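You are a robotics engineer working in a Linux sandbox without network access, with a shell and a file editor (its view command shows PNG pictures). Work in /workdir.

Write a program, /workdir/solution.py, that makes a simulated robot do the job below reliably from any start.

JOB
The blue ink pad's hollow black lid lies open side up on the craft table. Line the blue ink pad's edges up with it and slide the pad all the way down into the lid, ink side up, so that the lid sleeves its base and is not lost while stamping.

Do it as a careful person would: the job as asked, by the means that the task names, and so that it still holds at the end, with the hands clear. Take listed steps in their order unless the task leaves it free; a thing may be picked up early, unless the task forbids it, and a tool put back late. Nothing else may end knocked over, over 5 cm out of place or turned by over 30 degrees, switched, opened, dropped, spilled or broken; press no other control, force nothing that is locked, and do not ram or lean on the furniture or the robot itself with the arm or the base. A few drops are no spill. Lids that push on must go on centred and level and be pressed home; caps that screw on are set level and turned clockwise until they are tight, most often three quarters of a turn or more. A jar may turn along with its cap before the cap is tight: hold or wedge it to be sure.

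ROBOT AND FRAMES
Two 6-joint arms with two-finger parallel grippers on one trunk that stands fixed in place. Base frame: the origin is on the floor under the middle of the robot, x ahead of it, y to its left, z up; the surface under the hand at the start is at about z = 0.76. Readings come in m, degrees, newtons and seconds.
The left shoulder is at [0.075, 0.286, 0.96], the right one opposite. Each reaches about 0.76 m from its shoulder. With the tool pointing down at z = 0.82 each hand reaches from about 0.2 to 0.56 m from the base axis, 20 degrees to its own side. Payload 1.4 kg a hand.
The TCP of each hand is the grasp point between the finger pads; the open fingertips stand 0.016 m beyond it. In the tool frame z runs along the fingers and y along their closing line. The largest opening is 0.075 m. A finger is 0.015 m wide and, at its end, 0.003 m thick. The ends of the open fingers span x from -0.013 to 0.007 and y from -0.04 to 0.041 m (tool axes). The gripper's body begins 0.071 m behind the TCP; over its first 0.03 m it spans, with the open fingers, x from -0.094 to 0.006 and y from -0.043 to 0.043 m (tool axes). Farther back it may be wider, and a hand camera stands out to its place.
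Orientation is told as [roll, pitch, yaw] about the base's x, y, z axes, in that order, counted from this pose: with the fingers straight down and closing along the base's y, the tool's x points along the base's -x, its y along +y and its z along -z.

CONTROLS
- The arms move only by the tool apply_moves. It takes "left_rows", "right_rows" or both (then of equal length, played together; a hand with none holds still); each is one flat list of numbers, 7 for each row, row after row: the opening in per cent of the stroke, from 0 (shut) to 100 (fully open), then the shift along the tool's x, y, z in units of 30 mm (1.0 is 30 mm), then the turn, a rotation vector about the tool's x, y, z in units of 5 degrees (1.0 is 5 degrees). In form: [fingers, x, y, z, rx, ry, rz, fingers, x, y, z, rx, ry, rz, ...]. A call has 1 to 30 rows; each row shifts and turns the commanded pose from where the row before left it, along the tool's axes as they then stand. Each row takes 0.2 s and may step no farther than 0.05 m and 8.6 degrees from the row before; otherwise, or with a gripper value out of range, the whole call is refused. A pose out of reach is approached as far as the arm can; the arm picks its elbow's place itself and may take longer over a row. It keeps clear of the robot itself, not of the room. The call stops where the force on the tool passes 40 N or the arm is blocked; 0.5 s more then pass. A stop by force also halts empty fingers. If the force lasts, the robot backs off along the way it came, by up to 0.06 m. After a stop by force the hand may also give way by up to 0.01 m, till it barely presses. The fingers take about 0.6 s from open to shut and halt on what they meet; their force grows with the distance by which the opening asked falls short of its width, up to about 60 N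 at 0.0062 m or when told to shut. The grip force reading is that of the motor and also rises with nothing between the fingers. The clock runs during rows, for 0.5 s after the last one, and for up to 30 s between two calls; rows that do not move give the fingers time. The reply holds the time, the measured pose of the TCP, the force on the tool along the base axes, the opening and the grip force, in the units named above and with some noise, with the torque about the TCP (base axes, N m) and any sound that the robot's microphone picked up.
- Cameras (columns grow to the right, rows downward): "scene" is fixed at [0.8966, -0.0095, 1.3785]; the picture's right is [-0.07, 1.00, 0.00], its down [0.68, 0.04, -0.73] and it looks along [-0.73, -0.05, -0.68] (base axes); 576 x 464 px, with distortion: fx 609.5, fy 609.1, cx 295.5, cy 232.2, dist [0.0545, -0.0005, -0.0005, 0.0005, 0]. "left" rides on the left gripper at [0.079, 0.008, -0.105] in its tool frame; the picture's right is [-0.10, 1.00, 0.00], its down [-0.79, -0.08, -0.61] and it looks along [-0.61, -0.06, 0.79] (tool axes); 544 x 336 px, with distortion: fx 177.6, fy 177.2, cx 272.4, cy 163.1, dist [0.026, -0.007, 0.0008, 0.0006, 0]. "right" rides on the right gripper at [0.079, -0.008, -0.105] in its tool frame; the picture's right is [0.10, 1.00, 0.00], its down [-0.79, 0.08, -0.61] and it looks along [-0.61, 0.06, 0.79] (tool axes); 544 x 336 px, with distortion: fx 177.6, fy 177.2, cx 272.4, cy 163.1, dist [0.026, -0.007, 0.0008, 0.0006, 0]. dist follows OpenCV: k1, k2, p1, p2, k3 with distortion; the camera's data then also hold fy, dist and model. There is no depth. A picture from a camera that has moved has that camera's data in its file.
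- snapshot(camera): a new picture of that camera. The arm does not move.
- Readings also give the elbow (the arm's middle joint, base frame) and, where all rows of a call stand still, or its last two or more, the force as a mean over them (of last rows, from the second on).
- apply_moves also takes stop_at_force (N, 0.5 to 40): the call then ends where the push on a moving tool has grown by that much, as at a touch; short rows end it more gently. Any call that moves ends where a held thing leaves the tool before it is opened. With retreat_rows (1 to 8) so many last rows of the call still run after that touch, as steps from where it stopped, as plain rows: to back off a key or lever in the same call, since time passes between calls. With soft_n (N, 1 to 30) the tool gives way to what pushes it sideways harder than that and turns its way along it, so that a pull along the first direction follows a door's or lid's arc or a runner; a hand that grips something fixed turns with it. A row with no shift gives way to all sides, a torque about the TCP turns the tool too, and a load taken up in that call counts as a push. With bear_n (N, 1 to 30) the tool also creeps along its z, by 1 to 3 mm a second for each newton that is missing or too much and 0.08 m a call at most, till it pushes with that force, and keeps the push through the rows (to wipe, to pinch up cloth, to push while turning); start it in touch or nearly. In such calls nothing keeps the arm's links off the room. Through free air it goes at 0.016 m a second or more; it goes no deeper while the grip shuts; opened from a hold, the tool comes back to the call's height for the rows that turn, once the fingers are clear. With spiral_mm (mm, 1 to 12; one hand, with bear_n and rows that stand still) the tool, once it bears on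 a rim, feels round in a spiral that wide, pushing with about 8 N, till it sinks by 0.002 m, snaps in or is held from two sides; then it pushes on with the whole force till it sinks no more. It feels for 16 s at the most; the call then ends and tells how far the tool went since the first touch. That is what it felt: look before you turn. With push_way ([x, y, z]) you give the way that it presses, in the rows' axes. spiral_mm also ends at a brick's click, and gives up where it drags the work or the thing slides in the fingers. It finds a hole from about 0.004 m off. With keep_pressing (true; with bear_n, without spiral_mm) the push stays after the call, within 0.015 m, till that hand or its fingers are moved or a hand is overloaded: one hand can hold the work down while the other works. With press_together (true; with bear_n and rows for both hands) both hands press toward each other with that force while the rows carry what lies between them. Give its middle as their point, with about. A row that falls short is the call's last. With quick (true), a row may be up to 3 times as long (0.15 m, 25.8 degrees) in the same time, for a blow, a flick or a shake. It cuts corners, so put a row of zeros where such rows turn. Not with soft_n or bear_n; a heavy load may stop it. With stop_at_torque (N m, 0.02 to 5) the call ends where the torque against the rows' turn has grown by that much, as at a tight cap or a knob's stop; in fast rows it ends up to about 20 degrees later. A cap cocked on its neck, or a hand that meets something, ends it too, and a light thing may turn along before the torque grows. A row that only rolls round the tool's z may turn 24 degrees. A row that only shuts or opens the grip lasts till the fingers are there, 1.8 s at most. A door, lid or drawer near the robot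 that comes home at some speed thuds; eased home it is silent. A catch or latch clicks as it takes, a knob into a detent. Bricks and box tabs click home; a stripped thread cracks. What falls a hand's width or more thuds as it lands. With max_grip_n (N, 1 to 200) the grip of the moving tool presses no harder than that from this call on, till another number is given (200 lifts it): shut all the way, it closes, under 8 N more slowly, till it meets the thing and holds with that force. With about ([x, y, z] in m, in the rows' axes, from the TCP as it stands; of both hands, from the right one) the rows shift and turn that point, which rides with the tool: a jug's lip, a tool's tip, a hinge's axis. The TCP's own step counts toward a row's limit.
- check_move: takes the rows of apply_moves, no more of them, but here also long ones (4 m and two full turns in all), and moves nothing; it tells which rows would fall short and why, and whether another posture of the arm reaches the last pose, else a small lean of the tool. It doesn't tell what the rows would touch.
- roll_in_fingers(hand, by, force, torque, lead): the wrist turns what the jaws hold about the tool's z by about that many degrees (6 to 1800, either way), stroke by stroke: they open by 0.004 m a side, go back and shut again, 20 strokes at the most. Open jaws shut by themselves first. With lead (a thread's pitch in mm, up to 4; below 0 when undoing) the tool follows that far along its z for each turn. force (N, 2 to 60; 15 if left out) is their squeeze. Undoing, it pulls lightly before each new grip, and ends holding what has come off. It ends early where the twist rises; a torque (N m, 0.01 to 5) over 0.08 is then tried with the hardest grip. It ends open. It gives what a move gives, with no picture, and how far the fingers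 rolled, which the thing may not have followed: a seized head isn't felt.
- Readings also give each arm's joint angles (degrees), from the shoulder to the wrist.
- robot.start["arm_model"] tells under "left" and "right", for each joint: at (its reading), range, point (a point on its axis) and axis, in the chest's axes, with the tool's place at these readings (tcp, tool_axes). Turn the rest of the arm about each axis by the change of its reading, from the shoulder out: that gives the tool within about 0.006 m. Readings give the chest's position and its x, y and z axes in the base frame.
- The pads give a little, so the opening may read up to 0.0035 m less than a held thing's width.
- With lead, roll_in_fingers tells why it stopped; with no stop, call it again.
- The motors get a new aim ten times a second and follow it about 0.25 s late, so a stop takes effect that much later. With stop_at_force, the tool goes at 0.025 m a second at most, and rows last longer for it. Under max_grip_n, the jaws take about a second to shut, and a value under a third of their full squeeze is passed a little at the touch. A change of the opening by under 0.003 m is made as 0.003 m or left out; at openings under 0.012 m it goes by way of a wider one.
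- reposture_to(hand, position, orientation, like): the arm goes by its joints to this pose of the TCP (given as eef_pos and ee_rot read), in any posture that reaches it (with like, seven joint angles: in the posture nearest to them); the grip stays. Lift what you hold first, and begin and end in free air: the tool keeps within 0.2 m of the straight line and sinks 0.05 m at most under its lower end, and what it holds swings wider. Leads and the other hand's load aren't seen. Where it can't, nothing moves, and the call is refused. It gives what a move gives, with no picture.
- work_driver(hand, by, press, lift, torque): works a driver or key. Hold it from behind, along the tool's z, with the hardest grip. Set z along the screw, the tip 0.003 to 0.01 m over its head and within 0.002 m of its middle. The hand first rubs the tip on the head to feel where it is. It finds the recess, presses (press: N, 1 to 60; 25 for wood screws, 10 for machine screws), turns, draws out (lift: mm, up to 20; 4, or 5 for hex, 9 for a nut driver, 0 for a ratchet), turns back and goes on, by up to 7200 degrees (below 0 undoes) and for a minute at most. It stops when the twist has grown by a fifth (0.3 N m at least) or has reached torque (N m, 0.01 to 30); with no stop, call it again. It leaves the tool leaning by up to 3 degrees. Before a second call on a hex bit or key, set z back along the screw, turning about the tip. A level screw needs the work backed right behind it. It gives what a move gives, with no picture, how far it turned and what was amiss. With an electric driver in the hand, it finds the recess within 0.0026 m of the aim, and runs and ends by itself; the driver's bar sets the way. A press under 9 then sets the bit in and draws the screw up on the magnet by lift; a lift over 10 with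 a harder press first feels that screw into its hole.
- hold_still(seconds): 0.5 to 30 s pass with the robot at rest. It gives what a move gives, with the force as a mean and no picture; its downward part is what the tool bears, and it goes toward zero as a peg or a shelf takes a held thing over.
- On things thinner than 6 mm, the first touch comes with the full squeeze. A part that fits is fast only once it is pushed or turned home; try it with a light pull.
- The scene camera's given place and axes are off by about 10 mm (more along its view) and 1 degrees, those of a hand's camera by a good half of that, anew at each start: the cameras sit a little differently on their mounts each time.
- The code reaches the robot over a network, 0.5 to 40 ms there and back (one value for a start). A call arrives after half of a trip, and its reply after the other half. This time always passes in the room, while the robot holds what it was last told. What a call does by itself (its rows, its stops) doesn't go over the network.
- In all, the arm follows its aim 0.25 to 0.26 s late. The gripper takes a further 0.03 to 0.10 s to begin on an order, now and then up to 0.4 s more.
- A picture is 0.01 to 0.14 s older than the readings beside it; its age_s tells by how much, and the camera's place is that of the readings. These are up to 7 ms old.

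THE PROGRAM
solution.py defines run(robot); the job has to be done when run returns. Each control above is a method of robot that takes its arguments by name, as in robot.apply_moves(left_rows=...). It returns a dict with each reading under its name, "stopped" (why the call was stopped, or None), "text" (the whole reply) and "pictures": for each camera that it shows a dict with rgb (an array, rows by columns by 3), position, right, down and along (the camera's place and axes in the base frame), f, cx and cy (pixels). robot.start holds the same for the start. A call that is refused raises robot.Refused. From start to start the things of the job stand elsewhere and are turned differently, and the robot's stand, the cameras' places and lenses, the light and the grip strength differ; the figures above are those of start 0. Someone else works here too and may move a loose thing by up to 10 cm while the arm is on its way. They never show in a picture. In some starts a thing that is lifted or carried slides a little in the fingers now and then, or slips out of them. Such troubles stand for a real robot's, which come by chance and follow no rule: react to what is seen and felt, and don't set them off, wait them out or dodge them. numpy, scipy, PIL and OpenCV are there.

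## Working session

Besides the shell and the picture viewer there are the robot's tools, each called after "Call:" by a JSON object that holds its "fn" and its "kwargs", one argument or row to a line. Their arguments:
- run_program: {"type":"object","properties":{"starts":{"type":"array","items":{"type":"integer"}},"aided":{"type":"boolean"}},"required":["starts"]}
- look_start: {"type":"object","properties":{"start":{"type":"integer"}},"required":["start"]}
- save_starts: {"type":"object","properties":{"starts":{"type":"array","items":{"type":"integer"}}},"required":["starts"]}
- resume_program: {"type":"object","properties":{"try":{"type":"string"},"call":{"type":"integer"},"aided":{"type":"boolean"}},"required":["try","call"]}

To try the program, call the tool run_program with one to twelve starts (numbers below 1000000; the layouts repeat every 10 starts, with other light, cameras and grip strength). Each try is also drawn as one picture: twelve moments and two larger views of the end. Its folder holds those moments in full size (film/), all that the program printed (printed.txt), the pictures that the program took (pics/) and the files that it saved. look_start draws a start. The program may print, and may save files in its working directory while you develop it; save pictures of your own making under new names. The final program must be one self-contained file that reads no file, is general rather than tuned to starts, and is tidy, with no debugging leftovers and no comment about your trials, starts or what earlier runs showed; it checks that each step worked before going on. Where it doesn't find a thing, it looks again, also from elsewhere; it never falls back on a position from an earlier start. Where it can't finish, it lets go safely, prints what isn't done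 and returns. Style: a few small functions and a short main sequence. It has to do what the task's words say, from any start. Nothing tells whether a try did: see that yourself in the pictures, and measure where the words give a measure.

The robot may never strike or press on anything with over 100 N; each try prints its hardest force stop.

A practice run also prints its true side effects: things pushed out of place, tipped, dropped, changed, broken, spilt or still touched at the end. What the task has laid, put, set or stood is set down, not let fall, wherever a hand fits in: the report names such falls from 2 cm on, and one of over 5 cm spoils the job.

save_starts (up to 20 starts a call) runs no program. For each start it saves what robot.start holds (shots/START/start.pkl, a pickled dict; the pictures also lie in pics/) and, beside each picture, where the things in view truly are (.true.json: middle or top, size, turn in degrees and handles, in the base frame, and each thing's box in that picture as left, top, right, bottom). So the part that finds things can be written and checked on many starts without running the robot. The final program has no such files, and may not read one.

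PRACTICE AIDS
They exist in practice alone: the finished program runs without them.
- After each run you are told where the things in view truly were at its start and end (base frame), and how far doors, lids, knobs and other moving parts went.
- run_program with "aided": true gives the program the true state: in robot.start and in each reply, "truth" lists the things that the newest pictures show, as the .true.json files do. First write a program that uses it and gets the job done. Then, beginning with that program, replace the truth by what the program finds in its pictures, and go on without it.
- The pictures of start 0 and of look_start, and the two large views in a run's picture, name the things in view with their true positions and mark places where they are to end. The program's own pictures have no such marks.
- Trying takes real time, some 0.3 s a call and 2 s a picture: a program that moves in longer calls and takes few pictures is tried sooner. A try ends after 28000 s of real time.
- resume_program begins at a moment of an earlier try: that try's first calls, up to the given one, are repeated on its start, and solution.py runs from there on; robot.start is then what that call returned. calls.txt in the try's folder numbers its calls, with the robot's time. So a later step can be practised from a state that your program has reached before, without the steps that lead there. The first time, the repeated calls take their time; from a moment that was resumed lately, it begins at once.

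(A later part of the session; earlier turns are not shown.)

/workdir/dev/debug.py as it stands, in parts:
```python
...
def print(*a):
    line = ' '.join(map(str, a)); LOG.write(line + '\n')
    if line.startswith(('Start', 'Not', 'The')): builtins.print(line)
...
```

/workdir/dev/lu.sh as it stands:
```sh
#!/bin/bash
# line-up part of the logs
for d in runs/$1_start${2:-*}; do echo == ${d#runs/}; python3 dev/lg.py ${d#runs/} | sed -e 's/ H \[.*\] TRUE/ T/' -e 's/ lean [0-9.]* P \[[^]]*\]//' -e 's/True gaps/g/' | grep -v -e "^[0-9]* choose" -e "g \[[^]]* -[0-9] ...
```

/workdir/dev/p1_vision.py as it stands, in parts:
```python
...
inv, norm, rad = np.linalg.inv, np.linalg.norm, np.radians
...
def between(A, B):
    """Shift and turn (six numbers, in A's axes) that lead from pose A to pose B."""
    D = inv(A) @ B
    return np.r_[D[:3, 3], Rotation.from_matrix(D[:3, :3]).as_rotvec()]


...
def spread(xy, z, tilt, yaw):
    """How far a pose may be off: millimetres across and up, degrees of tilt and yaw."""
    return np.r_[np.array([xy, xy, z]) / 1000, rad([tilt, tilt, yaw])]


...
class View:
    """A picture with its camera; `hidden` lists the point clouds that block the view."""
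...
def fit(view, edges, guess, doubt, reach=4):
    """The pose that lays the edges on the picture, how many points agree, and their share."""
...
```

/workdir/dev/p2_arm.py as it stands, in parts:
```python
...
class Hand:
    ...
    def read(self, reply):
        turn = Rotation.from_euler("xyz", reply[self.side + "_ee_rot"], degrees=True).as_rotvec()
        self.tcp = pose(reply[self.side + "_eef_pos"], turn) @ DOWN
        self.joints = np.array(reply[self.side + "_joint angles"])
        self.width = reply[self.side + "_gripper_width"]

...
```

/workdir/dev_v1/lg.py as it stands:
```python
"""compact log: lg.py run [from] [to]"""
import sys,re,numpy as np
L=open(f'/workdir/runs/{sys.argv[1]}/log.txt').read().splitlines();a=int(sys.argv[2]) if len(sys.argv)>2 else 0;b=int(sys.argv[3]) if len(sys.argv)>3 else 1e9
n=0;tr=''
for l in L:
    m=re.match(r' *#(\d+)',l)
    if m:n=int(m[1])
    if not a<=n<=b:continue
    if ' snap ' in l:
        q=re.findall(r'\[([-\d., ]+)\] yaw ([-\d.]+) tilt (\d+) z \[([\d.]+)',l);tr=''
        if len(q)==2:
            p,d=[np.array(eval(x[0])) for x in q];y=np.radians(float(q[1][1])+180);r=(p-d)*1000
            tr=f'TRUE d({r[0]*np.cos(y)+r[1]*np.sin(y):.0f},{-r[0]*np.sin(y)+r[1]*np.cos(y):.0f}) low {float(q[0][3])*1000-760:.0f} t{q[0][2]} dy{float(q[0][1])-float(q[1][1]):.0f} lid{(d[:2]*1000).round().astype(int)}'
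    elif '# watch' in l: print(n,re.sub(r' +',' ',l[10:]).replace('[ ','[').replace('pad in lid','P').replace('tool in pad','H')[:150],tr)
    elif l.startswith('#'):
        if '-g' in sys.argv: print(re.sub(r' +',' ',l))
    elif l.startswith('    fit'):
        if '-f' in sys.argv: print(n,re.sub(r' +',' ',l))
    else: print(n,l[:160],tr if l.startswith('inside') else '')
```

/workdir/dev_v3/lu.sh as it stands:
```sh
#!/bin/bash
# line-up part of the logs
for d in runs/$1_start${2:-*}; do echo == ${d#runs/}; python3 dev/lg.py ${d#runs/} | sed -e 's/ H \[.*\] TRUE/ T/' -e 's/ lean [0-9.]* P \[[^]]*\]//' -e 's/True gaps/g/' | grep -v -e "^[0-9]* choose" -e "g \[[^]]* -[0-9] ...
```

```bash
cd /workdir; python3 dev/lg.py 017_start1 48 215 -g | grep -v "grip 100" | cut -c1-170 | head -90; python3 dev/lg.py 017_start79 0 30 -f | cut -c1-150 | grep -v "lid_e\|pad_e"; dev/lu.sh 017 38
```

```text
#48 t 46.3 go right [ 0.5797 -0.0611 0.805 ] x7 err [-0.5 -1. -1.1] [-0.2 -0.1 0.1] F [-1.4, -0.1, -1.3] w 0.0669 elbow 45.4
49 True gaps [2.6 19.4] depth -4.6 lean 0 P [1.4 -17.7 22.1] [-6.3 -3.7 0.3] H [5.6 -0. -21.5] [-0. -20.2 -0.1] TRUE d(1,-16) low 14 t7 dy0 lid[566 -57]
#53 t 50.0 go right [ 0.5796 -0.0608 0.8047] x4 err [-0. -0. -0.7] [-0.2 0.2 0.1] F [-11.0, -4.6, -0.3] w 0.0669 elbow 45.4
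54 True gaps [2.3 17.8] depth -3.0 lean 0 P [1. -16.3 20.4] [-6.1 -3.6 0.1] H [5.9 -0.1 -21.3] [0. -20.1 -0.1] TRUE d(2,-17) low 14 t7 dy0 lid[565 -57]
#56 t 53.3 go right [ 0.5794 -0.0603 0.84 ] x1 err [-0. -1.5 2.4] [ 0.2 -0.2 0. ] F [-6.0, -3.0, -1.5] w 0.075 elbow 38.5
57 choose False right [586.1 -54.  774.3] [-1.  -1.4 74.6] [568.6 -51.7 763.9] [-1.3 -1.3 75.1] [ -0.1   6.8 -21.6] [ 19.9 -19.5  88.4] 
#58 t 59.4 go right [ 0.553 -0.0451 0.8493] x1 err [-4.8 0.9 -7.1] [-1.4 -0.2 0.1] F [2.3, 1.4, 1.7] w 0.075 elbow 43.4
59 inside False [  2.5 -19.   10.1] [-0.6 -0.1 -0.7] t 59.4 TRUE d(3,-19) low 10 t0 dy0 lid[565 -57]
59 choose False right [587.3 -54.1 774.5] [-2.2 -1.9 74.4] [568.7 -51.7 763.6] [-1.7 -1.5 75.1] [ -0.    6.6 -21.7] [ 19.2 -19.1  88.5] 
#60 t 60.6 go right [ 0.5537 -0.0448 0.8492] x1 err [ 1.1 -0.4 -1.4] [ 0.1 0. -0.1] F [-1.6, -2.1, 1.6] w 0.075 elbow 43.1
61 inside False [  2.6 -19.2  10.2] [-0.7 -0.  -0.6] t 60.6 TRUE d(3,-19) low 10 t0 dy0 lid[565 -57]
61 push [34. -4. 20.] 0.04 
61 grip 0 0.0 30.4 
#64 t 66.4 go right [ 0.5301 -0.0381 0.8284] x2 err [ 0.6 -0.3 0.7] [ 0.4 0.2 -0. ] F [-4.1, -3.3, -1.1] w 0.0 elbow 56.1
#69 t 70.1 go right [ 0.5315 -0.0392 0.8151] x4 err [-1.7 0.8 -1.4] [-0.5 -0.2 0.1] F [-2.1, -1.0, -0.9] w 0.0 elbow 58.7
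#72 t 72.1 go right [ 0.5324 -0.0407 0.8058] x2 err [-0.3 1.3 -0.4] [-0.8 -0.3 0.3] F [1.6, 1.2, 1.1] w 0.0 elbow 61.1
#74 t 73.1 go right [ 0.5322 -0.041 0.7984] x1 err [ 0.2 -0.8 -0.3] [ 0. -0.2 0. ] F [-3.8, -2.6, 0.7] w 0.0 elbow 61.1
#79 t 76.2 go right [ 0.5313 -0.0393 0.7951] x4 err [ 0.1 0.1 -0.1] [ 0.2 0.1 -0. ] F [2.6, 1.1, 0.7] w 0.0 elbow 58.4
#81 t 77.7 go right [ 0.5501 -0.0427 0.7959] x1 err [ 2.5 -1.1 0.2] [ 0.4 0.2 -0.1] F [-9.4, -5.2, -0.6] w 0.0 elbow 50.6
#83 t 78.9 go right [ 0.5617 -0.0459 0.7963] x1 err [-0.6 1.4 -0.1] [ 0.1 -0. 0.3] F [-9.2, -5.6, 0.4] w 0.0 elbow 42.8
#85 t 80.0 go right [ 0.5732 -0.0491 0.7967] x1 err [-0. -1.1 -0.1] [-0.1 -0.1 -0. ] F [-8.4, -4.5, 0.1] w 0.0 elbow 37.3
#88 t 82.5 go right [ 0.5633 -0.0474 0.8165] x2 err [ 2.8 -0.8 2.3] [ 0.6 0.9 -0.8] F [-1.7, -0.9, -2.3] w 0.0 elbow 38.0
88 pushed 
88   !! right hand out of reach, approached as far as the arm can row 1 (row 1: the arm can't take that pose from this posture; short by 0.009 m and 2.0 degrees) 
88   !! right hand out of reach, approached as far as the arm can row 1 (row 1: the arm can't take that pose from this posture; short by 0.01 m and 3.0 degrees) 
88   !! right hand out of reach, approached as far as the arm can row 1 (row 1: the arm can't take that pose from this posture; short by 0.01 m and 4.0 degrees) 
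88   !! right hand out of reach, approached as far as the arm can row 1 (row 1: the arm can't take that pose from this posture; short by 0.011 m and 4.0 degrees) 
88   !! right hand out of reach, approached as far as the arm can row 1 (row 1: the arm can't take that pose from this posture; short by 0.011 m and 4.0 degrees) 
88   !! right hand out of reach, approached as far as the arm can row 1 (row 1: the arm can't take that pose from this posture; short by 0.01 m and 3.0 degrees) 
88   !! right hand out of reach, approached as far as the arm can row 1 (row 1: the arm can't take that pose from this posture; short by 0.01 m and 3.0 degrees) 
#95 t 87.7 go right [ 0.598 -0.0593 0.8533] x7 err [30.6 4.2 5.9] [ -1.1 -10.4 1.1] F [-1.2, -0.1, 0.5] w 0.0 elbow 18.5
95 Starting over: the right hand did not get to its place. 
97 choose False right [620.9 -63.9 772.1] [ 8.2  5.8 75.3] [567.8 -51.1 763.6] [-1.6 -1.4 75.1] [ -0.1  13.1 -18.8] [ 36.4 -36.   84.6] 
#98 t 91.9 go right [ 0.5764 -0.0525 0.8407] x1 err [ 5.7 -1.1 7.7] [0. 0.9 0.1] F [6.8, 3.9, -1.1] w 0.075 elbow 56.1
99 inside False [  2.3 -50.1   8.4] [11.   0.6 -1.2] t 91.9 TRUE d(2,-53) low 0 t12 dy0 lid[565 -57]
99 choose False right [616.4 -62.  774.2] [ 7.8  6.6 73.6] [567.7 -51.3 764.5] [-1.2 -1.1 75. ] [  0.3  13.  -18.8] [ 35.4 -36.5  84.9] 
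#100 t 93.2 go right [ 0.5728 -0.0496 0.8432] x1 err [ 7.1 -3.6 4.7] [ 0.5 0.7 -1.1] F [-6.8, -6.0, -1.9] w 0.075 elbow 55.7
101 inside False [  2.4 -49.9   8.4] [11.1  0.5 -1. ] t 93.2 TRUE d(2,-53) low 0 t12 dy0 lid[565 -57]
101 push [38. -9.  8.] 0.04 
101 grip 0 0.0 29.6 
#105 t 100.9 go right [ 0.5691 -0.0471 0.8409] x3 err [ 0.8 -0.4 3. ] [-0.1 0.2 0.2] F [9.0, 6.3, -1.4] w 0.0 elbow 30.2
#107 t 102.2 go right [ 0.5682 -0.0513 0.8216] x1 err [1.9 0.4 1.4] [0.3 0.3 0.3] F [7.3, 5.3, -0.3] w 0.0 elbow 38.3
#109 t 103.0 go right [ 0.566 -0.05 0.8144] x1 err [-0.5 -0.7 0.3] [ 0.1 0.3 -0.1] F [7.6, 6.0, -1.7] w 0.0 elbow 40.8
#111 t 104.1 go right [ 0.5637 -0.049 0.8078] x1 err [-1.2 -0.5 -0.8] [-0.4 -0.2 -0.2] F [6.4, 4.3, -1.1] w 0.0 elbow 44.8
#119 t 109.6 go right [ 0.5629 -0.0471 0.8036] x7 err [-1.9 0.3 -3.5] [-0.3 -0.2 0.2] F [-4.8, -3.4, -0.4] w 0.0 elbow 44.8
#122 t 111.8 go right [ 0.5813 -0.0529 0.8034] x2 err [-1. 1.2 -1. ] [-0.3 -0.8 0.1] F [2.5, 2.0, 0.9] w 0.0 elbow 33.1
123   !! right hand out of reach, approached as far as the arm can row 2 (row 2: the arm can't take that pose from this posture; short by 0.003 m and 0.0 degrees) 
#126 t 114.4 go right [ 0.5928 -0.0563 0.8038] x3 err [-0.1 0.1 1.8] [-0.5 -0.6 0.1] F [0.7, -0.4, -1.2] w 0.0 elbow 13.6
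127   !! right hand out of reach, approached as far as the arm can row 1 (row 1: the arm can't take that pose from this posture; short by 0.006 m and 0.0 degrees) 
127   !! right hand out of reach, approached as far as the arm can row 2 (row 2: the arm can't take that pose from this posture; short by 0.006 m and 0.0 degrees) 
127   !! right hand out of reach, approached as far as the arm can row 2 (row 2: the arm can't take that pose from this posture; short by 0.003 m and 0.0 degrees) 
127   !! right hand out of reach, approached as far as the arm can row 1 (row 1: the arm can't take that pose from this posture; short by 0.004 m and 0.0 degrees) 
127   !! right hand out of reach, approached as far as the arm can row 1 (row 1: the arm can't take that pose from this posture; short by 0.004 m and 0.0 degrees) 
127   !! right hand out of reach, approached as far as the arm can row 1 (row 1: the arm can't take that pose from this posture; short by 0.004 m and 0.0 degrees) 
127   !! right hand out of reach, approached as far as the arm can row 1 (row 1: the arm can't take that pose from this posture; short by 0.005 m and 0.0 degrees) 
#134 t 120.1 go right [ 0.6043 -0.0596 0.8041] x7 err [ 9.2 -4.4 2.6] [-0.3 -0.5 0. ] F [-0.1, -0.2, -2.6] w 0.0 elbow 13.0
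#136 t 121.6 go right [ 0.5868 -0.0591 0.8173] x1 err [ 1.8 -4.1 4.2] [ 0.5 0.8 -0.4] F [8.5, 3.8, -1.6] w 0.0 elbow 25.9
136 pushed 
#137 t 123.1 go right [ 0.5838 -0.0561 0.8246] x1 err [-4.7 3.6 -2. ] [-0.4 -0.5 0.7] F [6.4, 4.5, -2.0] w 0.0 elbow 72.7
#139 t 125.5 go right [ 0.5855 -0.0537 0.84 ] x1 err [ 3.4 -1.3 0.9] [ 0.1 0.2 -0.3] F [7.0, 4.0, -1.3] w 0.075 elbow 72.9
140 choose False right [636.8 -69.4 769.7] [-1.5 -1.8 74.7] [569.  -50.4 767. ] [-1.1 -1.3 74.7] [ -0.    9.  -21.1] [ 27.1 -26.9  87. ] 
#142 t 128.9 go right [ 0.5928 -0.0578 0.8386] x2 err [-2.3 0.8 -1.5] [-0.6 -0.4 0.4] F [-12.6, -7.4, -0.4] w 0.075 elbow 49.6
143 inside False [  2.2 -74.9   0.1] [-1.1  0.4  0.3] t 128.9 TRUE d(3,-73) low 0 t0 dy1 lid[564 -58]
143 choose False right [639.4 -73.4 764.5] [-2.2 -1.4 73.8] [567.  -54.3 762.7] [-1.  -1.  73.5] [  0.2   8.8 -21.2] [ 26.2 -26.9  87.3] 
#144 t 130.0 go right [ 0.596 -0.0611 0.8336] x1 err [3.2 0.7 1.4] [-0.3 0.2 -0.2] F [-7.5, -3.7, 0.5] w 0.075 elbow 47.7
145 inside False [  2.1 -74.6   0.4] [-1.3  0.2  0.3] t 130.0 TRUE d(3,-73) low 0 t0 dy1 lid[564 -58]
145 push [ 39. -10.   1.] 0.04 
145 grip 0 0.0 23.8 
#147 t 136.7 go right [ 0.6121 -0.1363 0.8221] x1 err [-3.3 -0.3 -3.5] [-0.1 -0.9 0.5] F [-5.2, -1.9, -0.8] w 0.0 elbow 35.6
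#149 t 138.4 go right [ 0.6127 -0.1366 0.8059] x1 err [ 0.1 0.3 -0.1] [ 0.2 0.2 -0. ] F [3.7, 1.3, 0.2] w 0.0 elbow 31.9
#155 t 143.2 go right [ 0.6127 -0.1368 0.7974] x5 err [-0.9 -0.1 -1.6] [ 0.1 0.3 -0. ] F [-4.4, -1.3, -1.8] w 0.0 elbow 32.9
#163 t 149.1 go right [ 0.6125 -0.1365 0.7899] x7 err [ 0.1 -0.3 0.6] [-0. 0. 0.] F [13.3, 4.8, -0.8] w 0.0 elbow 36.4
#165 t 150.0 go right [ 0.6126 -0.1358 0.7858] x1 err [ 0.6 -0.7 -0.3] [ 0. 0.3 -0.2] F [-3.9, -1.5, 0.4] w 0.0 elbow 37.0
#173 t 156.5 go right [ 0.6175 -0.116 0.7859] x7 err [-4.3 1.3 -3.4] [-0.4 -1. 0.5] F [0.6, -0.1, 6.8] w 0.0 elbow 18.9
174   !! right hand out of reach, approached as far as the arm can row 2 (row 2: the arm can't take that pose from this posture; short by 0.005 m and 1.0 degrees) 
174   !! right hand out of reach, approached as far as the arm can row 2 (row 2: the arm can't take that pose from this posture; short by 0.007 m and 0.0 degrees) 
174   !! right hand out of reach, approached as far as the arm can row 1 (row 1: the arm can't take that pose from this posture; short by 0.003 m and 0.0 degrees) 
174   !! right hand out of reach, approached as far as the arm can row 2 (row 2: the arm can't take that pose from this posture; short by 0.006 m and 1.0 degrees) 
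174   !! right hand out of reach, approached as far as the arm can row 2 (row 2: the arm can't take that pose from this posture; short by 0.006 m and 1.0 degrees) 
174   !! right hand out of reach, approached as far as the arm can row 2 (row 2: the arm can't take that pose from this posture; short by 0.005 m and 1.0 degrees) 
174   !! right hand out of reach, approached as far as the arm can row 2 (row 2: the arm can't take that pose from this posture; short by 0.004 m and 1.0 degrees) 
#181 t 163.0 go right [ 0.6208 -0.1045 0.7859] x7 err [-1.7 -2.4 -3.6] [-0.3 -1.9 0.4] F [0.3, -3.3, 9.3] w 0.0 elbow 13.7
182   !! right hand out of reach, approached as far as the arm can row 1 (row 1: the arm can't take that pose from this posture; short by 0.004 m and 0.0 degrees) 
182   !! right hand out of reach, approached as far as the arm can row 1 (row 1: the arm can't take that pose from this posture; short by 0.004 m and 0.0 degrees) 
182   !! right hand out of reach, approached as far as the arm can row 1 (row 1: the arm can't take that pose from this posture; short by 0.004 m and 0.0 degrees) 
182   !! right hand out of reach, approached as far as the arm can row 1 (row 1: the arm can't take that pose from this posture; short by 0.003 m and 0.0 degrees) 
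182   !! right hand out of reach, approached as far as the arm can row 1 (row 1: the arm can't take that pose from this posture; short by 0.004 m and 0.0 degrees) 
182   !! right hand out of reach, approached as far as the arm can row 1 (row 1: the arm can't take that pose from this posture; short by 0.004 m and 0.0 degrees) 
182   !! right hand out of reach, approached as far as the arm can row 1 (row 1: the arm can't take that pose from this posture; short by 0.004 m and 0.0 degrees) 
#189 t 168.5 go right [ 0.6242 -0.0929 0.7859] x7 err [ -0.8 -11.8 -3.8] [-0.5 -1.9 0.5] F [-1.1, -3.4, 11.9] w 0.0 elbow 15.3
3 choose True left [525.9  52.6 746.7] [  -0.1   -0.6 -133.7] [662.1 151.7 767.2] [   0.5    9.9 -106.7] [  0.   0. -21.] [0. 0. 0.] 
5  fit finger_edges r20 n 87 share 0.51 moved [1.7 2.5 4.3] [-0.4 0.2 0.2]
5  fit finger_edges r14 n 87 share 0.51 moved [1.7 2.5 4.3] [-0.4 0.2 0.2]
5  fit finger_edges r7 n 87 share 0.51 moved [1.7 2.5 4.3] [-0.4 0.2 0.2]
7  fit finger_edges r20 n 83 share 0.48 moved [2.1 1.8 4.9] [-0.1 0. 0.2]
7  fit finger_edges r14 n 83 share 0.48 moved [2.1 1.8 4.9] [-0.1 0. 0.2]
7  fit finger_edges r7 n 83 share 0.48 moved [2.1 1.8 4.9] [-0.1 0. 0.2]
7   !! left hand out of reach, approached as far as the arm can row 2 (row 2: joint 4 at its end (1 is at the shoulder); short by 0.009 m and 3.0 degr
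11  fit finger_edges r20 n 62 share 0.36 moved [2.3 1.5 4.4] [-0.2 0.1 0.3]
11  fit finger_edges r14 n 62 share 0.36 moved [2.3 1.5 4.4] [-0.2 0.1 0.3]
11  fit finger_edges r7 n 62 share 0.36 moved [2.3 1.5 4.4] [-0.2 0.1 0.3]
14  fit finger_edges r20 n 49 share 0.28 moved [1.6 1.8 4.5] [-0.3 -0. 0.3]
14  fit finger_edges r14 n 49 share 0.28 moved [1.6 1.8 4.5] [-0.3 -0. 0.3]
14  fit finger_edges r7 n 49 share 0.28 moved [1.6 1.8 4.5] [-0.3 -0. 0.3]
14 Starting over: the fingers cannot be made out. 
14 grip 100 0.075 0.0 
20 choose False left [551.3  -2.  761.8] [-2.7 -0.2 43.8] [662.2 151.7 767.3] [ 9.2 -0.5 73. ] [  0.8   5.  -22.3] [ 17.2 -20.6  89.4] 
23  fit finger_edges r20 n 135 share 0.78 moved [2.3 0.9 5. ] [-0.2 0.2 0.2]
23  fit finger_edges r14 n 135 share 0.78 moved [2.3 0.9 5. ] [-0.2 0.2 0.2]
23  fit finger_edges r7 n 135 share 0.78 moved [2.3 0.9 5. ] [-0.2 0.2 0.2]
25  fit finger_edges r20 n 130 share 0.76 moved [2. 0.9 4.4] [-0.2 0.3 0.3]
25  fit finger_edges r14 n 130 share 0.76 moved [2. 0.9 4.4] [-0.2 0.3 0.3]
25  fit finger_edges r7 n 130 share 0.76 moved [2. 0.9 4.4] [-0.2 0.3 0.3]
27  fit finger_edges r20 n 111 share 0.65 moved [1.9 1.1 4.6] [-0.3 0.3 0.2]
27  fit finger_edges r14 n 111 share 0.65 moved [1.9 1.1 4.6] [-0.3 0.3 0.2]
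27  fit finger_edges r7 n 111 share 0.65 moved [1.9 1.1 4.6] [-0.3 0.3 0.2]
29  fit finger_edges r20 n 44 share 0.26 moved [1.5 0.7 5.1] [ 0. -0. -0.]
29  fit finger_edges r14 n 44 share 0.26 moved [1.5 0.7 5.1] [ 0. -0. -0.]
29  fit finger_edges r7 n 44 share 0.26 moved [1.5 0.7 5.1] [ 0. -0. -0.]
== 017_start38
36 g [4.8 2.8] depth -7.4 [-6.3 -3.4 -0. ] T d(4,-1) low 15 t8 dy0 lid[566 -56]
40 g [2.2 3. ] depth -2.5 [-6.2 -3.3 -0.2] T d(2,-1) low 10 t7 dy0 lid[566 -56]
40 BAD release 1 20 0 
44 g [1.1 21.2] depth -0.9 [-6.4 -4.2 0.4] T d(-0,-19) low 11 t8 dy0 lid[566 -56]
46 g [0.5 20.1] depth -2.4 [-5.8 -4. 0.4] T d(-1,-18) low 12 t7 dy0 lid[566 -56]
46 grip 100 0.075 0.1 
51 inside False [ -1.1 -15.5   7.9] [-9.1 -0.2 -0.6] t 47.0 TRUE d(-0,-14) low 1 t9 dy-1 lid[566 -56]
53 inside False [ -1.1 -15.6   8. ] [-8.9 -0.3 -0.7] t 48.0 TRUE d(-0,-14) low 1 t9 dy-1 lid[566 -56]
53 push [ 33. -15.  17.] 0.04 
79 pushed 
80 grip 100 0.0746 0.1 
84 inside False [ -1.9 -13.7   8.5] [-8.8  0.1 -0. ] t 77.5 TRUE d(-1,-13) low 1 t9 dy0 lid[549 -93]
87 inside False [ -1.  -13.7   7.2] [-9.9 -0.8  0.3] t 83.1 TRUE d(-1,-13) low 1 t9 dy0 lid[549 -93]
87 push [-17.   7.  -8.] 0.003 
114 pushed 
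115 grip 100 0.075 0.1 
115   !! right hand out of reach, approached as far as the arm can row 1 (row 1: the arm can't take that pose from this posture; s
120 inside True [-0.3  0.5  1.7] [-1.3 -0.2  0.1] t 111.3 TRUE d(-0,1) low 1 t0 dy0 lid[546 -93]
122 The pad is seated in its lid. 
```

View /workdir/runs/017_start1/film.png

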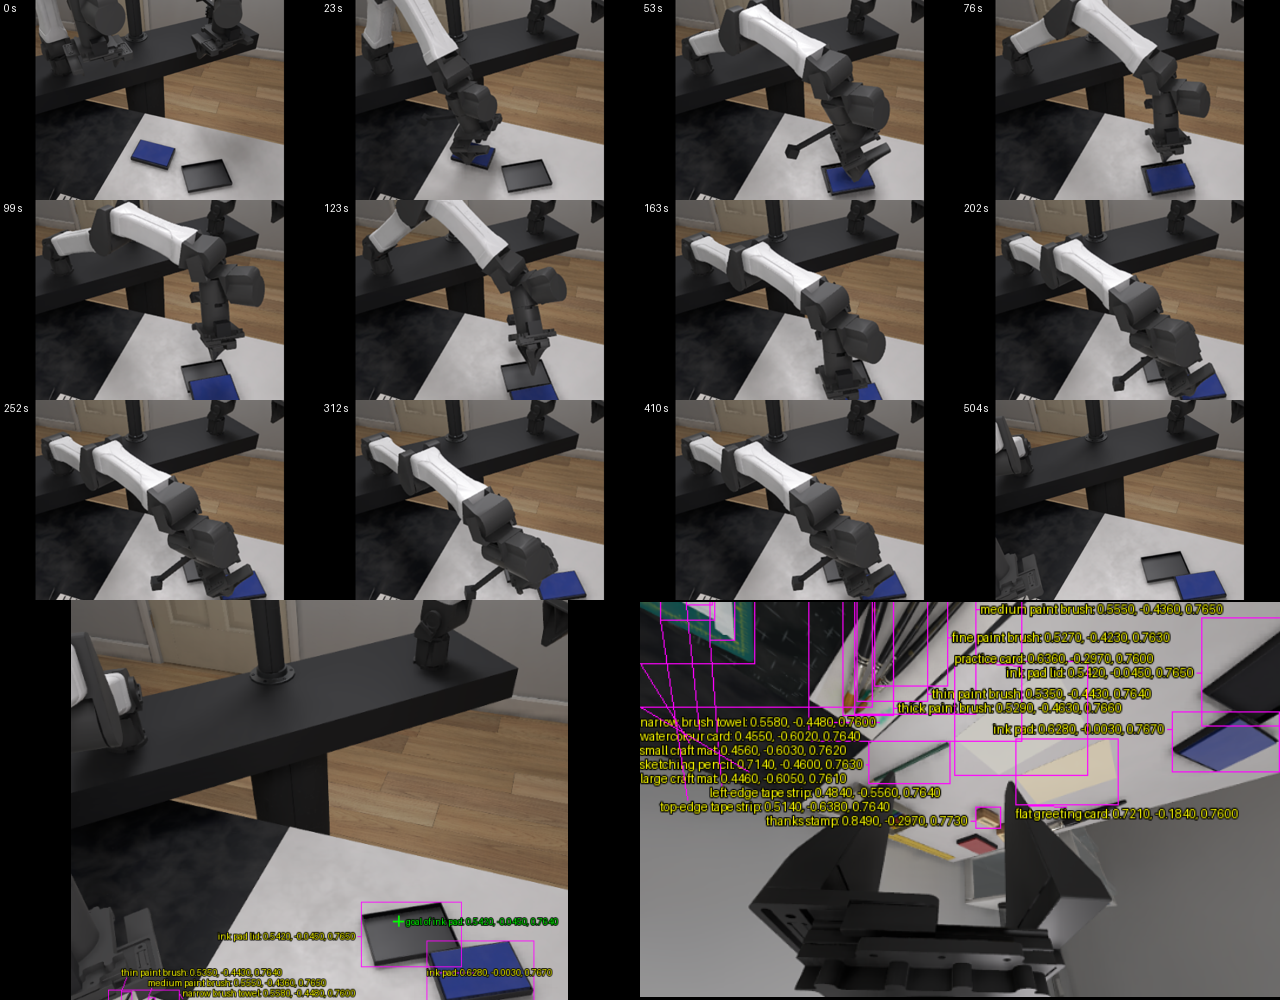

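```bash
cd /workdir; python3 dev/ov.py 017_start79 5,23 2 full; python3 - <<'E'
import glob,re,numpy as np
for d in sorted(glob.glob('/workdir/runs/0*_*')):
    try: L=open(d+'/log.txt').read().splitlines()
    except Exception: continue
    last={};out=[]
    for l in L:
        if ' snap ' in l:
            for k,c,y in re.findall(r'(ink pad lid|ink pad): \[([-\d., ]+)\] yaw ([-\d.]+)',l):
                c=np.array(eval(c))
                if k in last and np.linalg.norm(c[:2]-last[k][0][:2])>0.02 and (k=='ink pad lid' or (c[2]<.768 and last[k][0][2]<.768 and last[k][2])):
                    out.append(f'{k[4:]} {l.split()[0]} {((c-last[k][0])[:2]*1000).round().astype(int)} dyaw {float(y)-last[k][1]:.0f}')
                last[k]=(c,float(y),True)
    if out and d[-14:]>='': print(d.split('/')[-1],out[:3])
E
```

```text
011_start23 ['pad #36 [ 51 105] dyaw 32']
011_start29 ['pad #101 [16 34] dyaw 10', 'pad #441 [15 18] dyaw 3']
013_start26 ['pad #11 [-39  45] dyaw -2']
013_start29 ['pad #9 [-60  74] dyaw -1']
014_start20 ['pad #11 [-32  51] dyaw 2']
014_start21 ['pad #12 [-50  71] dyaw 1']
014_start23 ['pad #8 [ 66 -60] dyaw 1']
015_start12 ['pad #11 [-67  31] dyaw -2']
015_start4 ['pad #35 [29 69] dyaw 18']
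015_start7 ['pad #12 [-59  25] dyaw -2']
015_start9 ['pad #6 [-22  34] dyaw 0']
016_start25 ['pad #12 [ 15 -40] dyaw 2', 'pad #16 [ 18 -48] dyaw 0']
016_start4 ['pad #38 [21 45] dyaw 16']
016_start49 ['pad #19 [-46  51] dyaw -3']
016_start59 ['pad #5 [-33   4] dyaw 1', 'pad #8 [-20   2] dyaw 0']
016_start9 ['pad #5 [-38 -12] dyaw -1', 'pad #7 [-54 -16] dyaw -1']
017_start1 ['pad #206 [-9 62] dyaw -2', 'pad lid #206 [-22  13] dyaw 1']
017_start31 ['pad #9 [ 1 58] dyaw 1']
017_start49 ['pad #21 [-31  69] dyaw 2']
017_start79 ['pad #5 [ 35 -51] dyaw 0']
```

View /workdir/v.png

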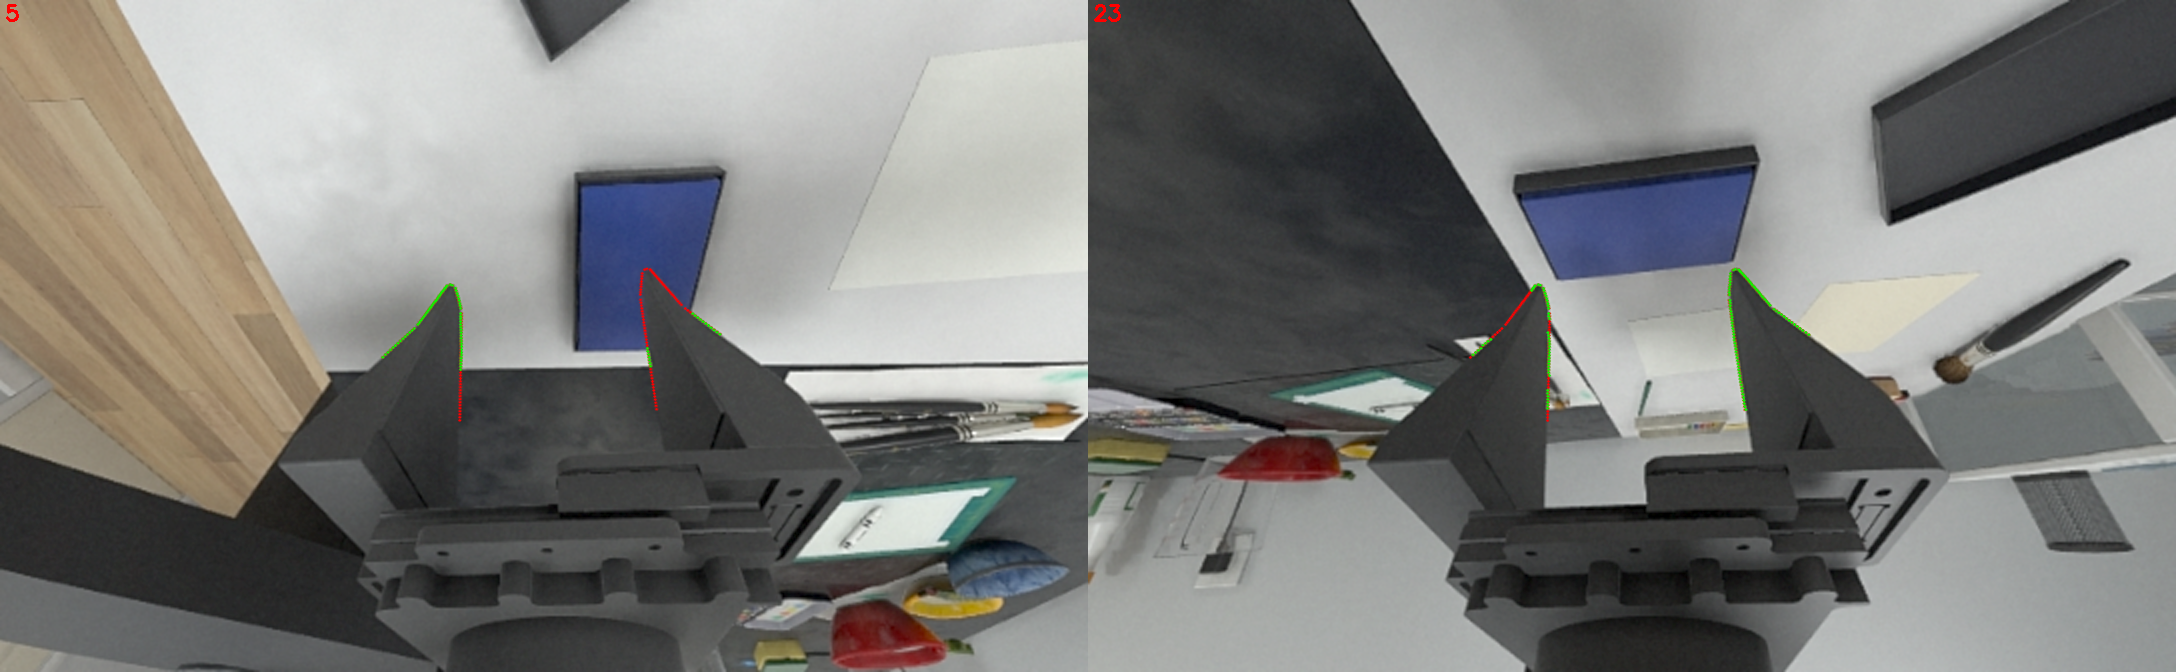

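```bash
cd /workdir/dev; cat > t10.py <<'E'
import pickle,glob
exec(open('/workdir/dev/p1_vision.py').read())
np.set_printoptions(suppress=True)
for d in sorted(glob.glob('/workdir/runs/01[4-7]_*')):
    F=[f for f in pickle.load(open(d+'/fits.pkl','rb')) if f['edges']=='finger_edges' and f['reach']==20]
    if len(F)<2: continue
    back={};out=[]
    for f in F[:8]:
        v=View(f['picture']);side=round(between(f['guess'],v.pose)[1],3)>0
        v.bright=back[side]=np.maximum(back.get(side,0),v.bright)
        T,a,s=max((fit(v,finger_edges,f['guess'],spread(5,5,.6,.6),r) for r in(20,14,7)),key=lambda r:r[2])
        out.append(f"{'L' if side else 'R'} {f['share']:.2f}{(between(f['guess'],f['T'])[:3]*1000).round(1)}>{s:.2f}{(between(f['guess'],T)[:3]*1000).round(1)}")
    print(d[-11:],*out,sep='\n    ')
E
python3 t10.py
```

```text
014_start20
    R 0.97[-2.1  3.   3.1]>0.97[-2.1  3.   3.1]
    L 0.88[-5.5  3.   0.9]>0.88[-5.5  3.   0.9]
014_start23
    L 1.00[-8.2  0.2  9.1]>1.00[-8.2  0.2  9.1]
    R 0.83[-4.1  0.3  6.7]>0.83[-4.1  0.3  6.7]
/015_start4
    L 1.00[ 3.2 -9.5  2.1]>1.00[ 3.2 -9.5  2.1]
    R 0.99[-0.9 -9.4  5.5]>0.99[-0.9 -9.4  5.5]
/015_start9
    L 0.77[0.  2.  0.4]>0.77[0.  2.  0.4]
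    L 0.62[0.1 1.7 0.7]>0.87[0.1 1.7 0.6]
    L 0.51[-0.1  1.7  0.4]>0.87[-0.1  1.7  0.5]
    L 0.34[-0.1  1.9  0.8]>0.87[-0.1  1.9  0.6]
    L 0.81[-0.7  1.8  0.7]>0.92[-0.7  1.8  0.7]
016_start25
    L 0.93[-7.8 -2.4  2.9]>0.93[-7.8 -2.4  2.9]
    R 0.94[-1.3  6.  -7.1]>0.94[-1.3  6.  -7.1]
/016_start4
    L 0.99[ 3.2 -9.4  2.1]>0.99[ 3.2 -9.4  2.1]
    R 1.00[-0.2 -9.1  5.8]>1.00[-0.2 -9.1  5.8]
/016_start9
    L 0.77[-0.3  1.7  0.4]>0.77[-0.3  1.7  0.4]
    L 0.72[-0.1  1.9  0.5]>0.81[-0.   1.9  0.4]
    L 0.52[-0.3  1.9  0.3]>0.81[-0.4  2.   0.8]
    L 0.22[-0.1  1.7  1. ]>0.81[-0.1  1.9  0.7]
    L 1.00[-0.8  1.7  0.6]>1.00[-0.8  1.7  0.7]
017_start69
    L 0.66[ 0.3 -3.  -5.6]>0.66[ 0.3 -3.  -5.6]
    L 0.78[ 0.2 -3.2 -5.5]>0.78[ 0.2 -3.2 -5.4]
    L 0.35[ 0.7 -2.9 -5.7]>0.78[ 0.6 -2.9 -5.6]
    L 0.13[  6.5  -4.9 -14.1]>0.78[ 0.7 -2.6 -5.6]
    L 0.63[ 0.8 -2.6 -5.8]>0.78[ 0.8 -2.6 -5.6]
    L 0.75[ 0.8 -3.1 -5.5]>0.78[ 0.8 -3.1 -5.4]
    L 0.35[ 0.8 -2.7 -6.2]>0.78[ 0.8 -2.7 -6.1]
    L 0.14[ 6.  -3.5 -0.8]>0.78[ 0.7 -3.1 -5.5]
017_start79
    L 0.51[1.7 2.5 4.3]>0.51[1.7 2.5 4.3]
    L 0.48[2.1 1.8 4.9]>0.59[2.  1.8 4.7]
    L 0.36[2.3 1.5 4.4]>0.64[2.2 1.5 4.6]
    L 0.28[1.6 1.8 4.5]>0.81[1.6 1.8 4.5]
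    L 0.78[2.3 0.9 5. ]>0.98[2.3 0.9 5. ]
    L 0.76[2.  0.9 4.4]>1.00[2.  0.9 4.5]
    L 0.65[1.9 1.1 4.6]>0.99[1.9 1.2 4.6]
    L 0.26[1.5 0.7 5.1]>0.99[2.3 0.7 4.6]
```

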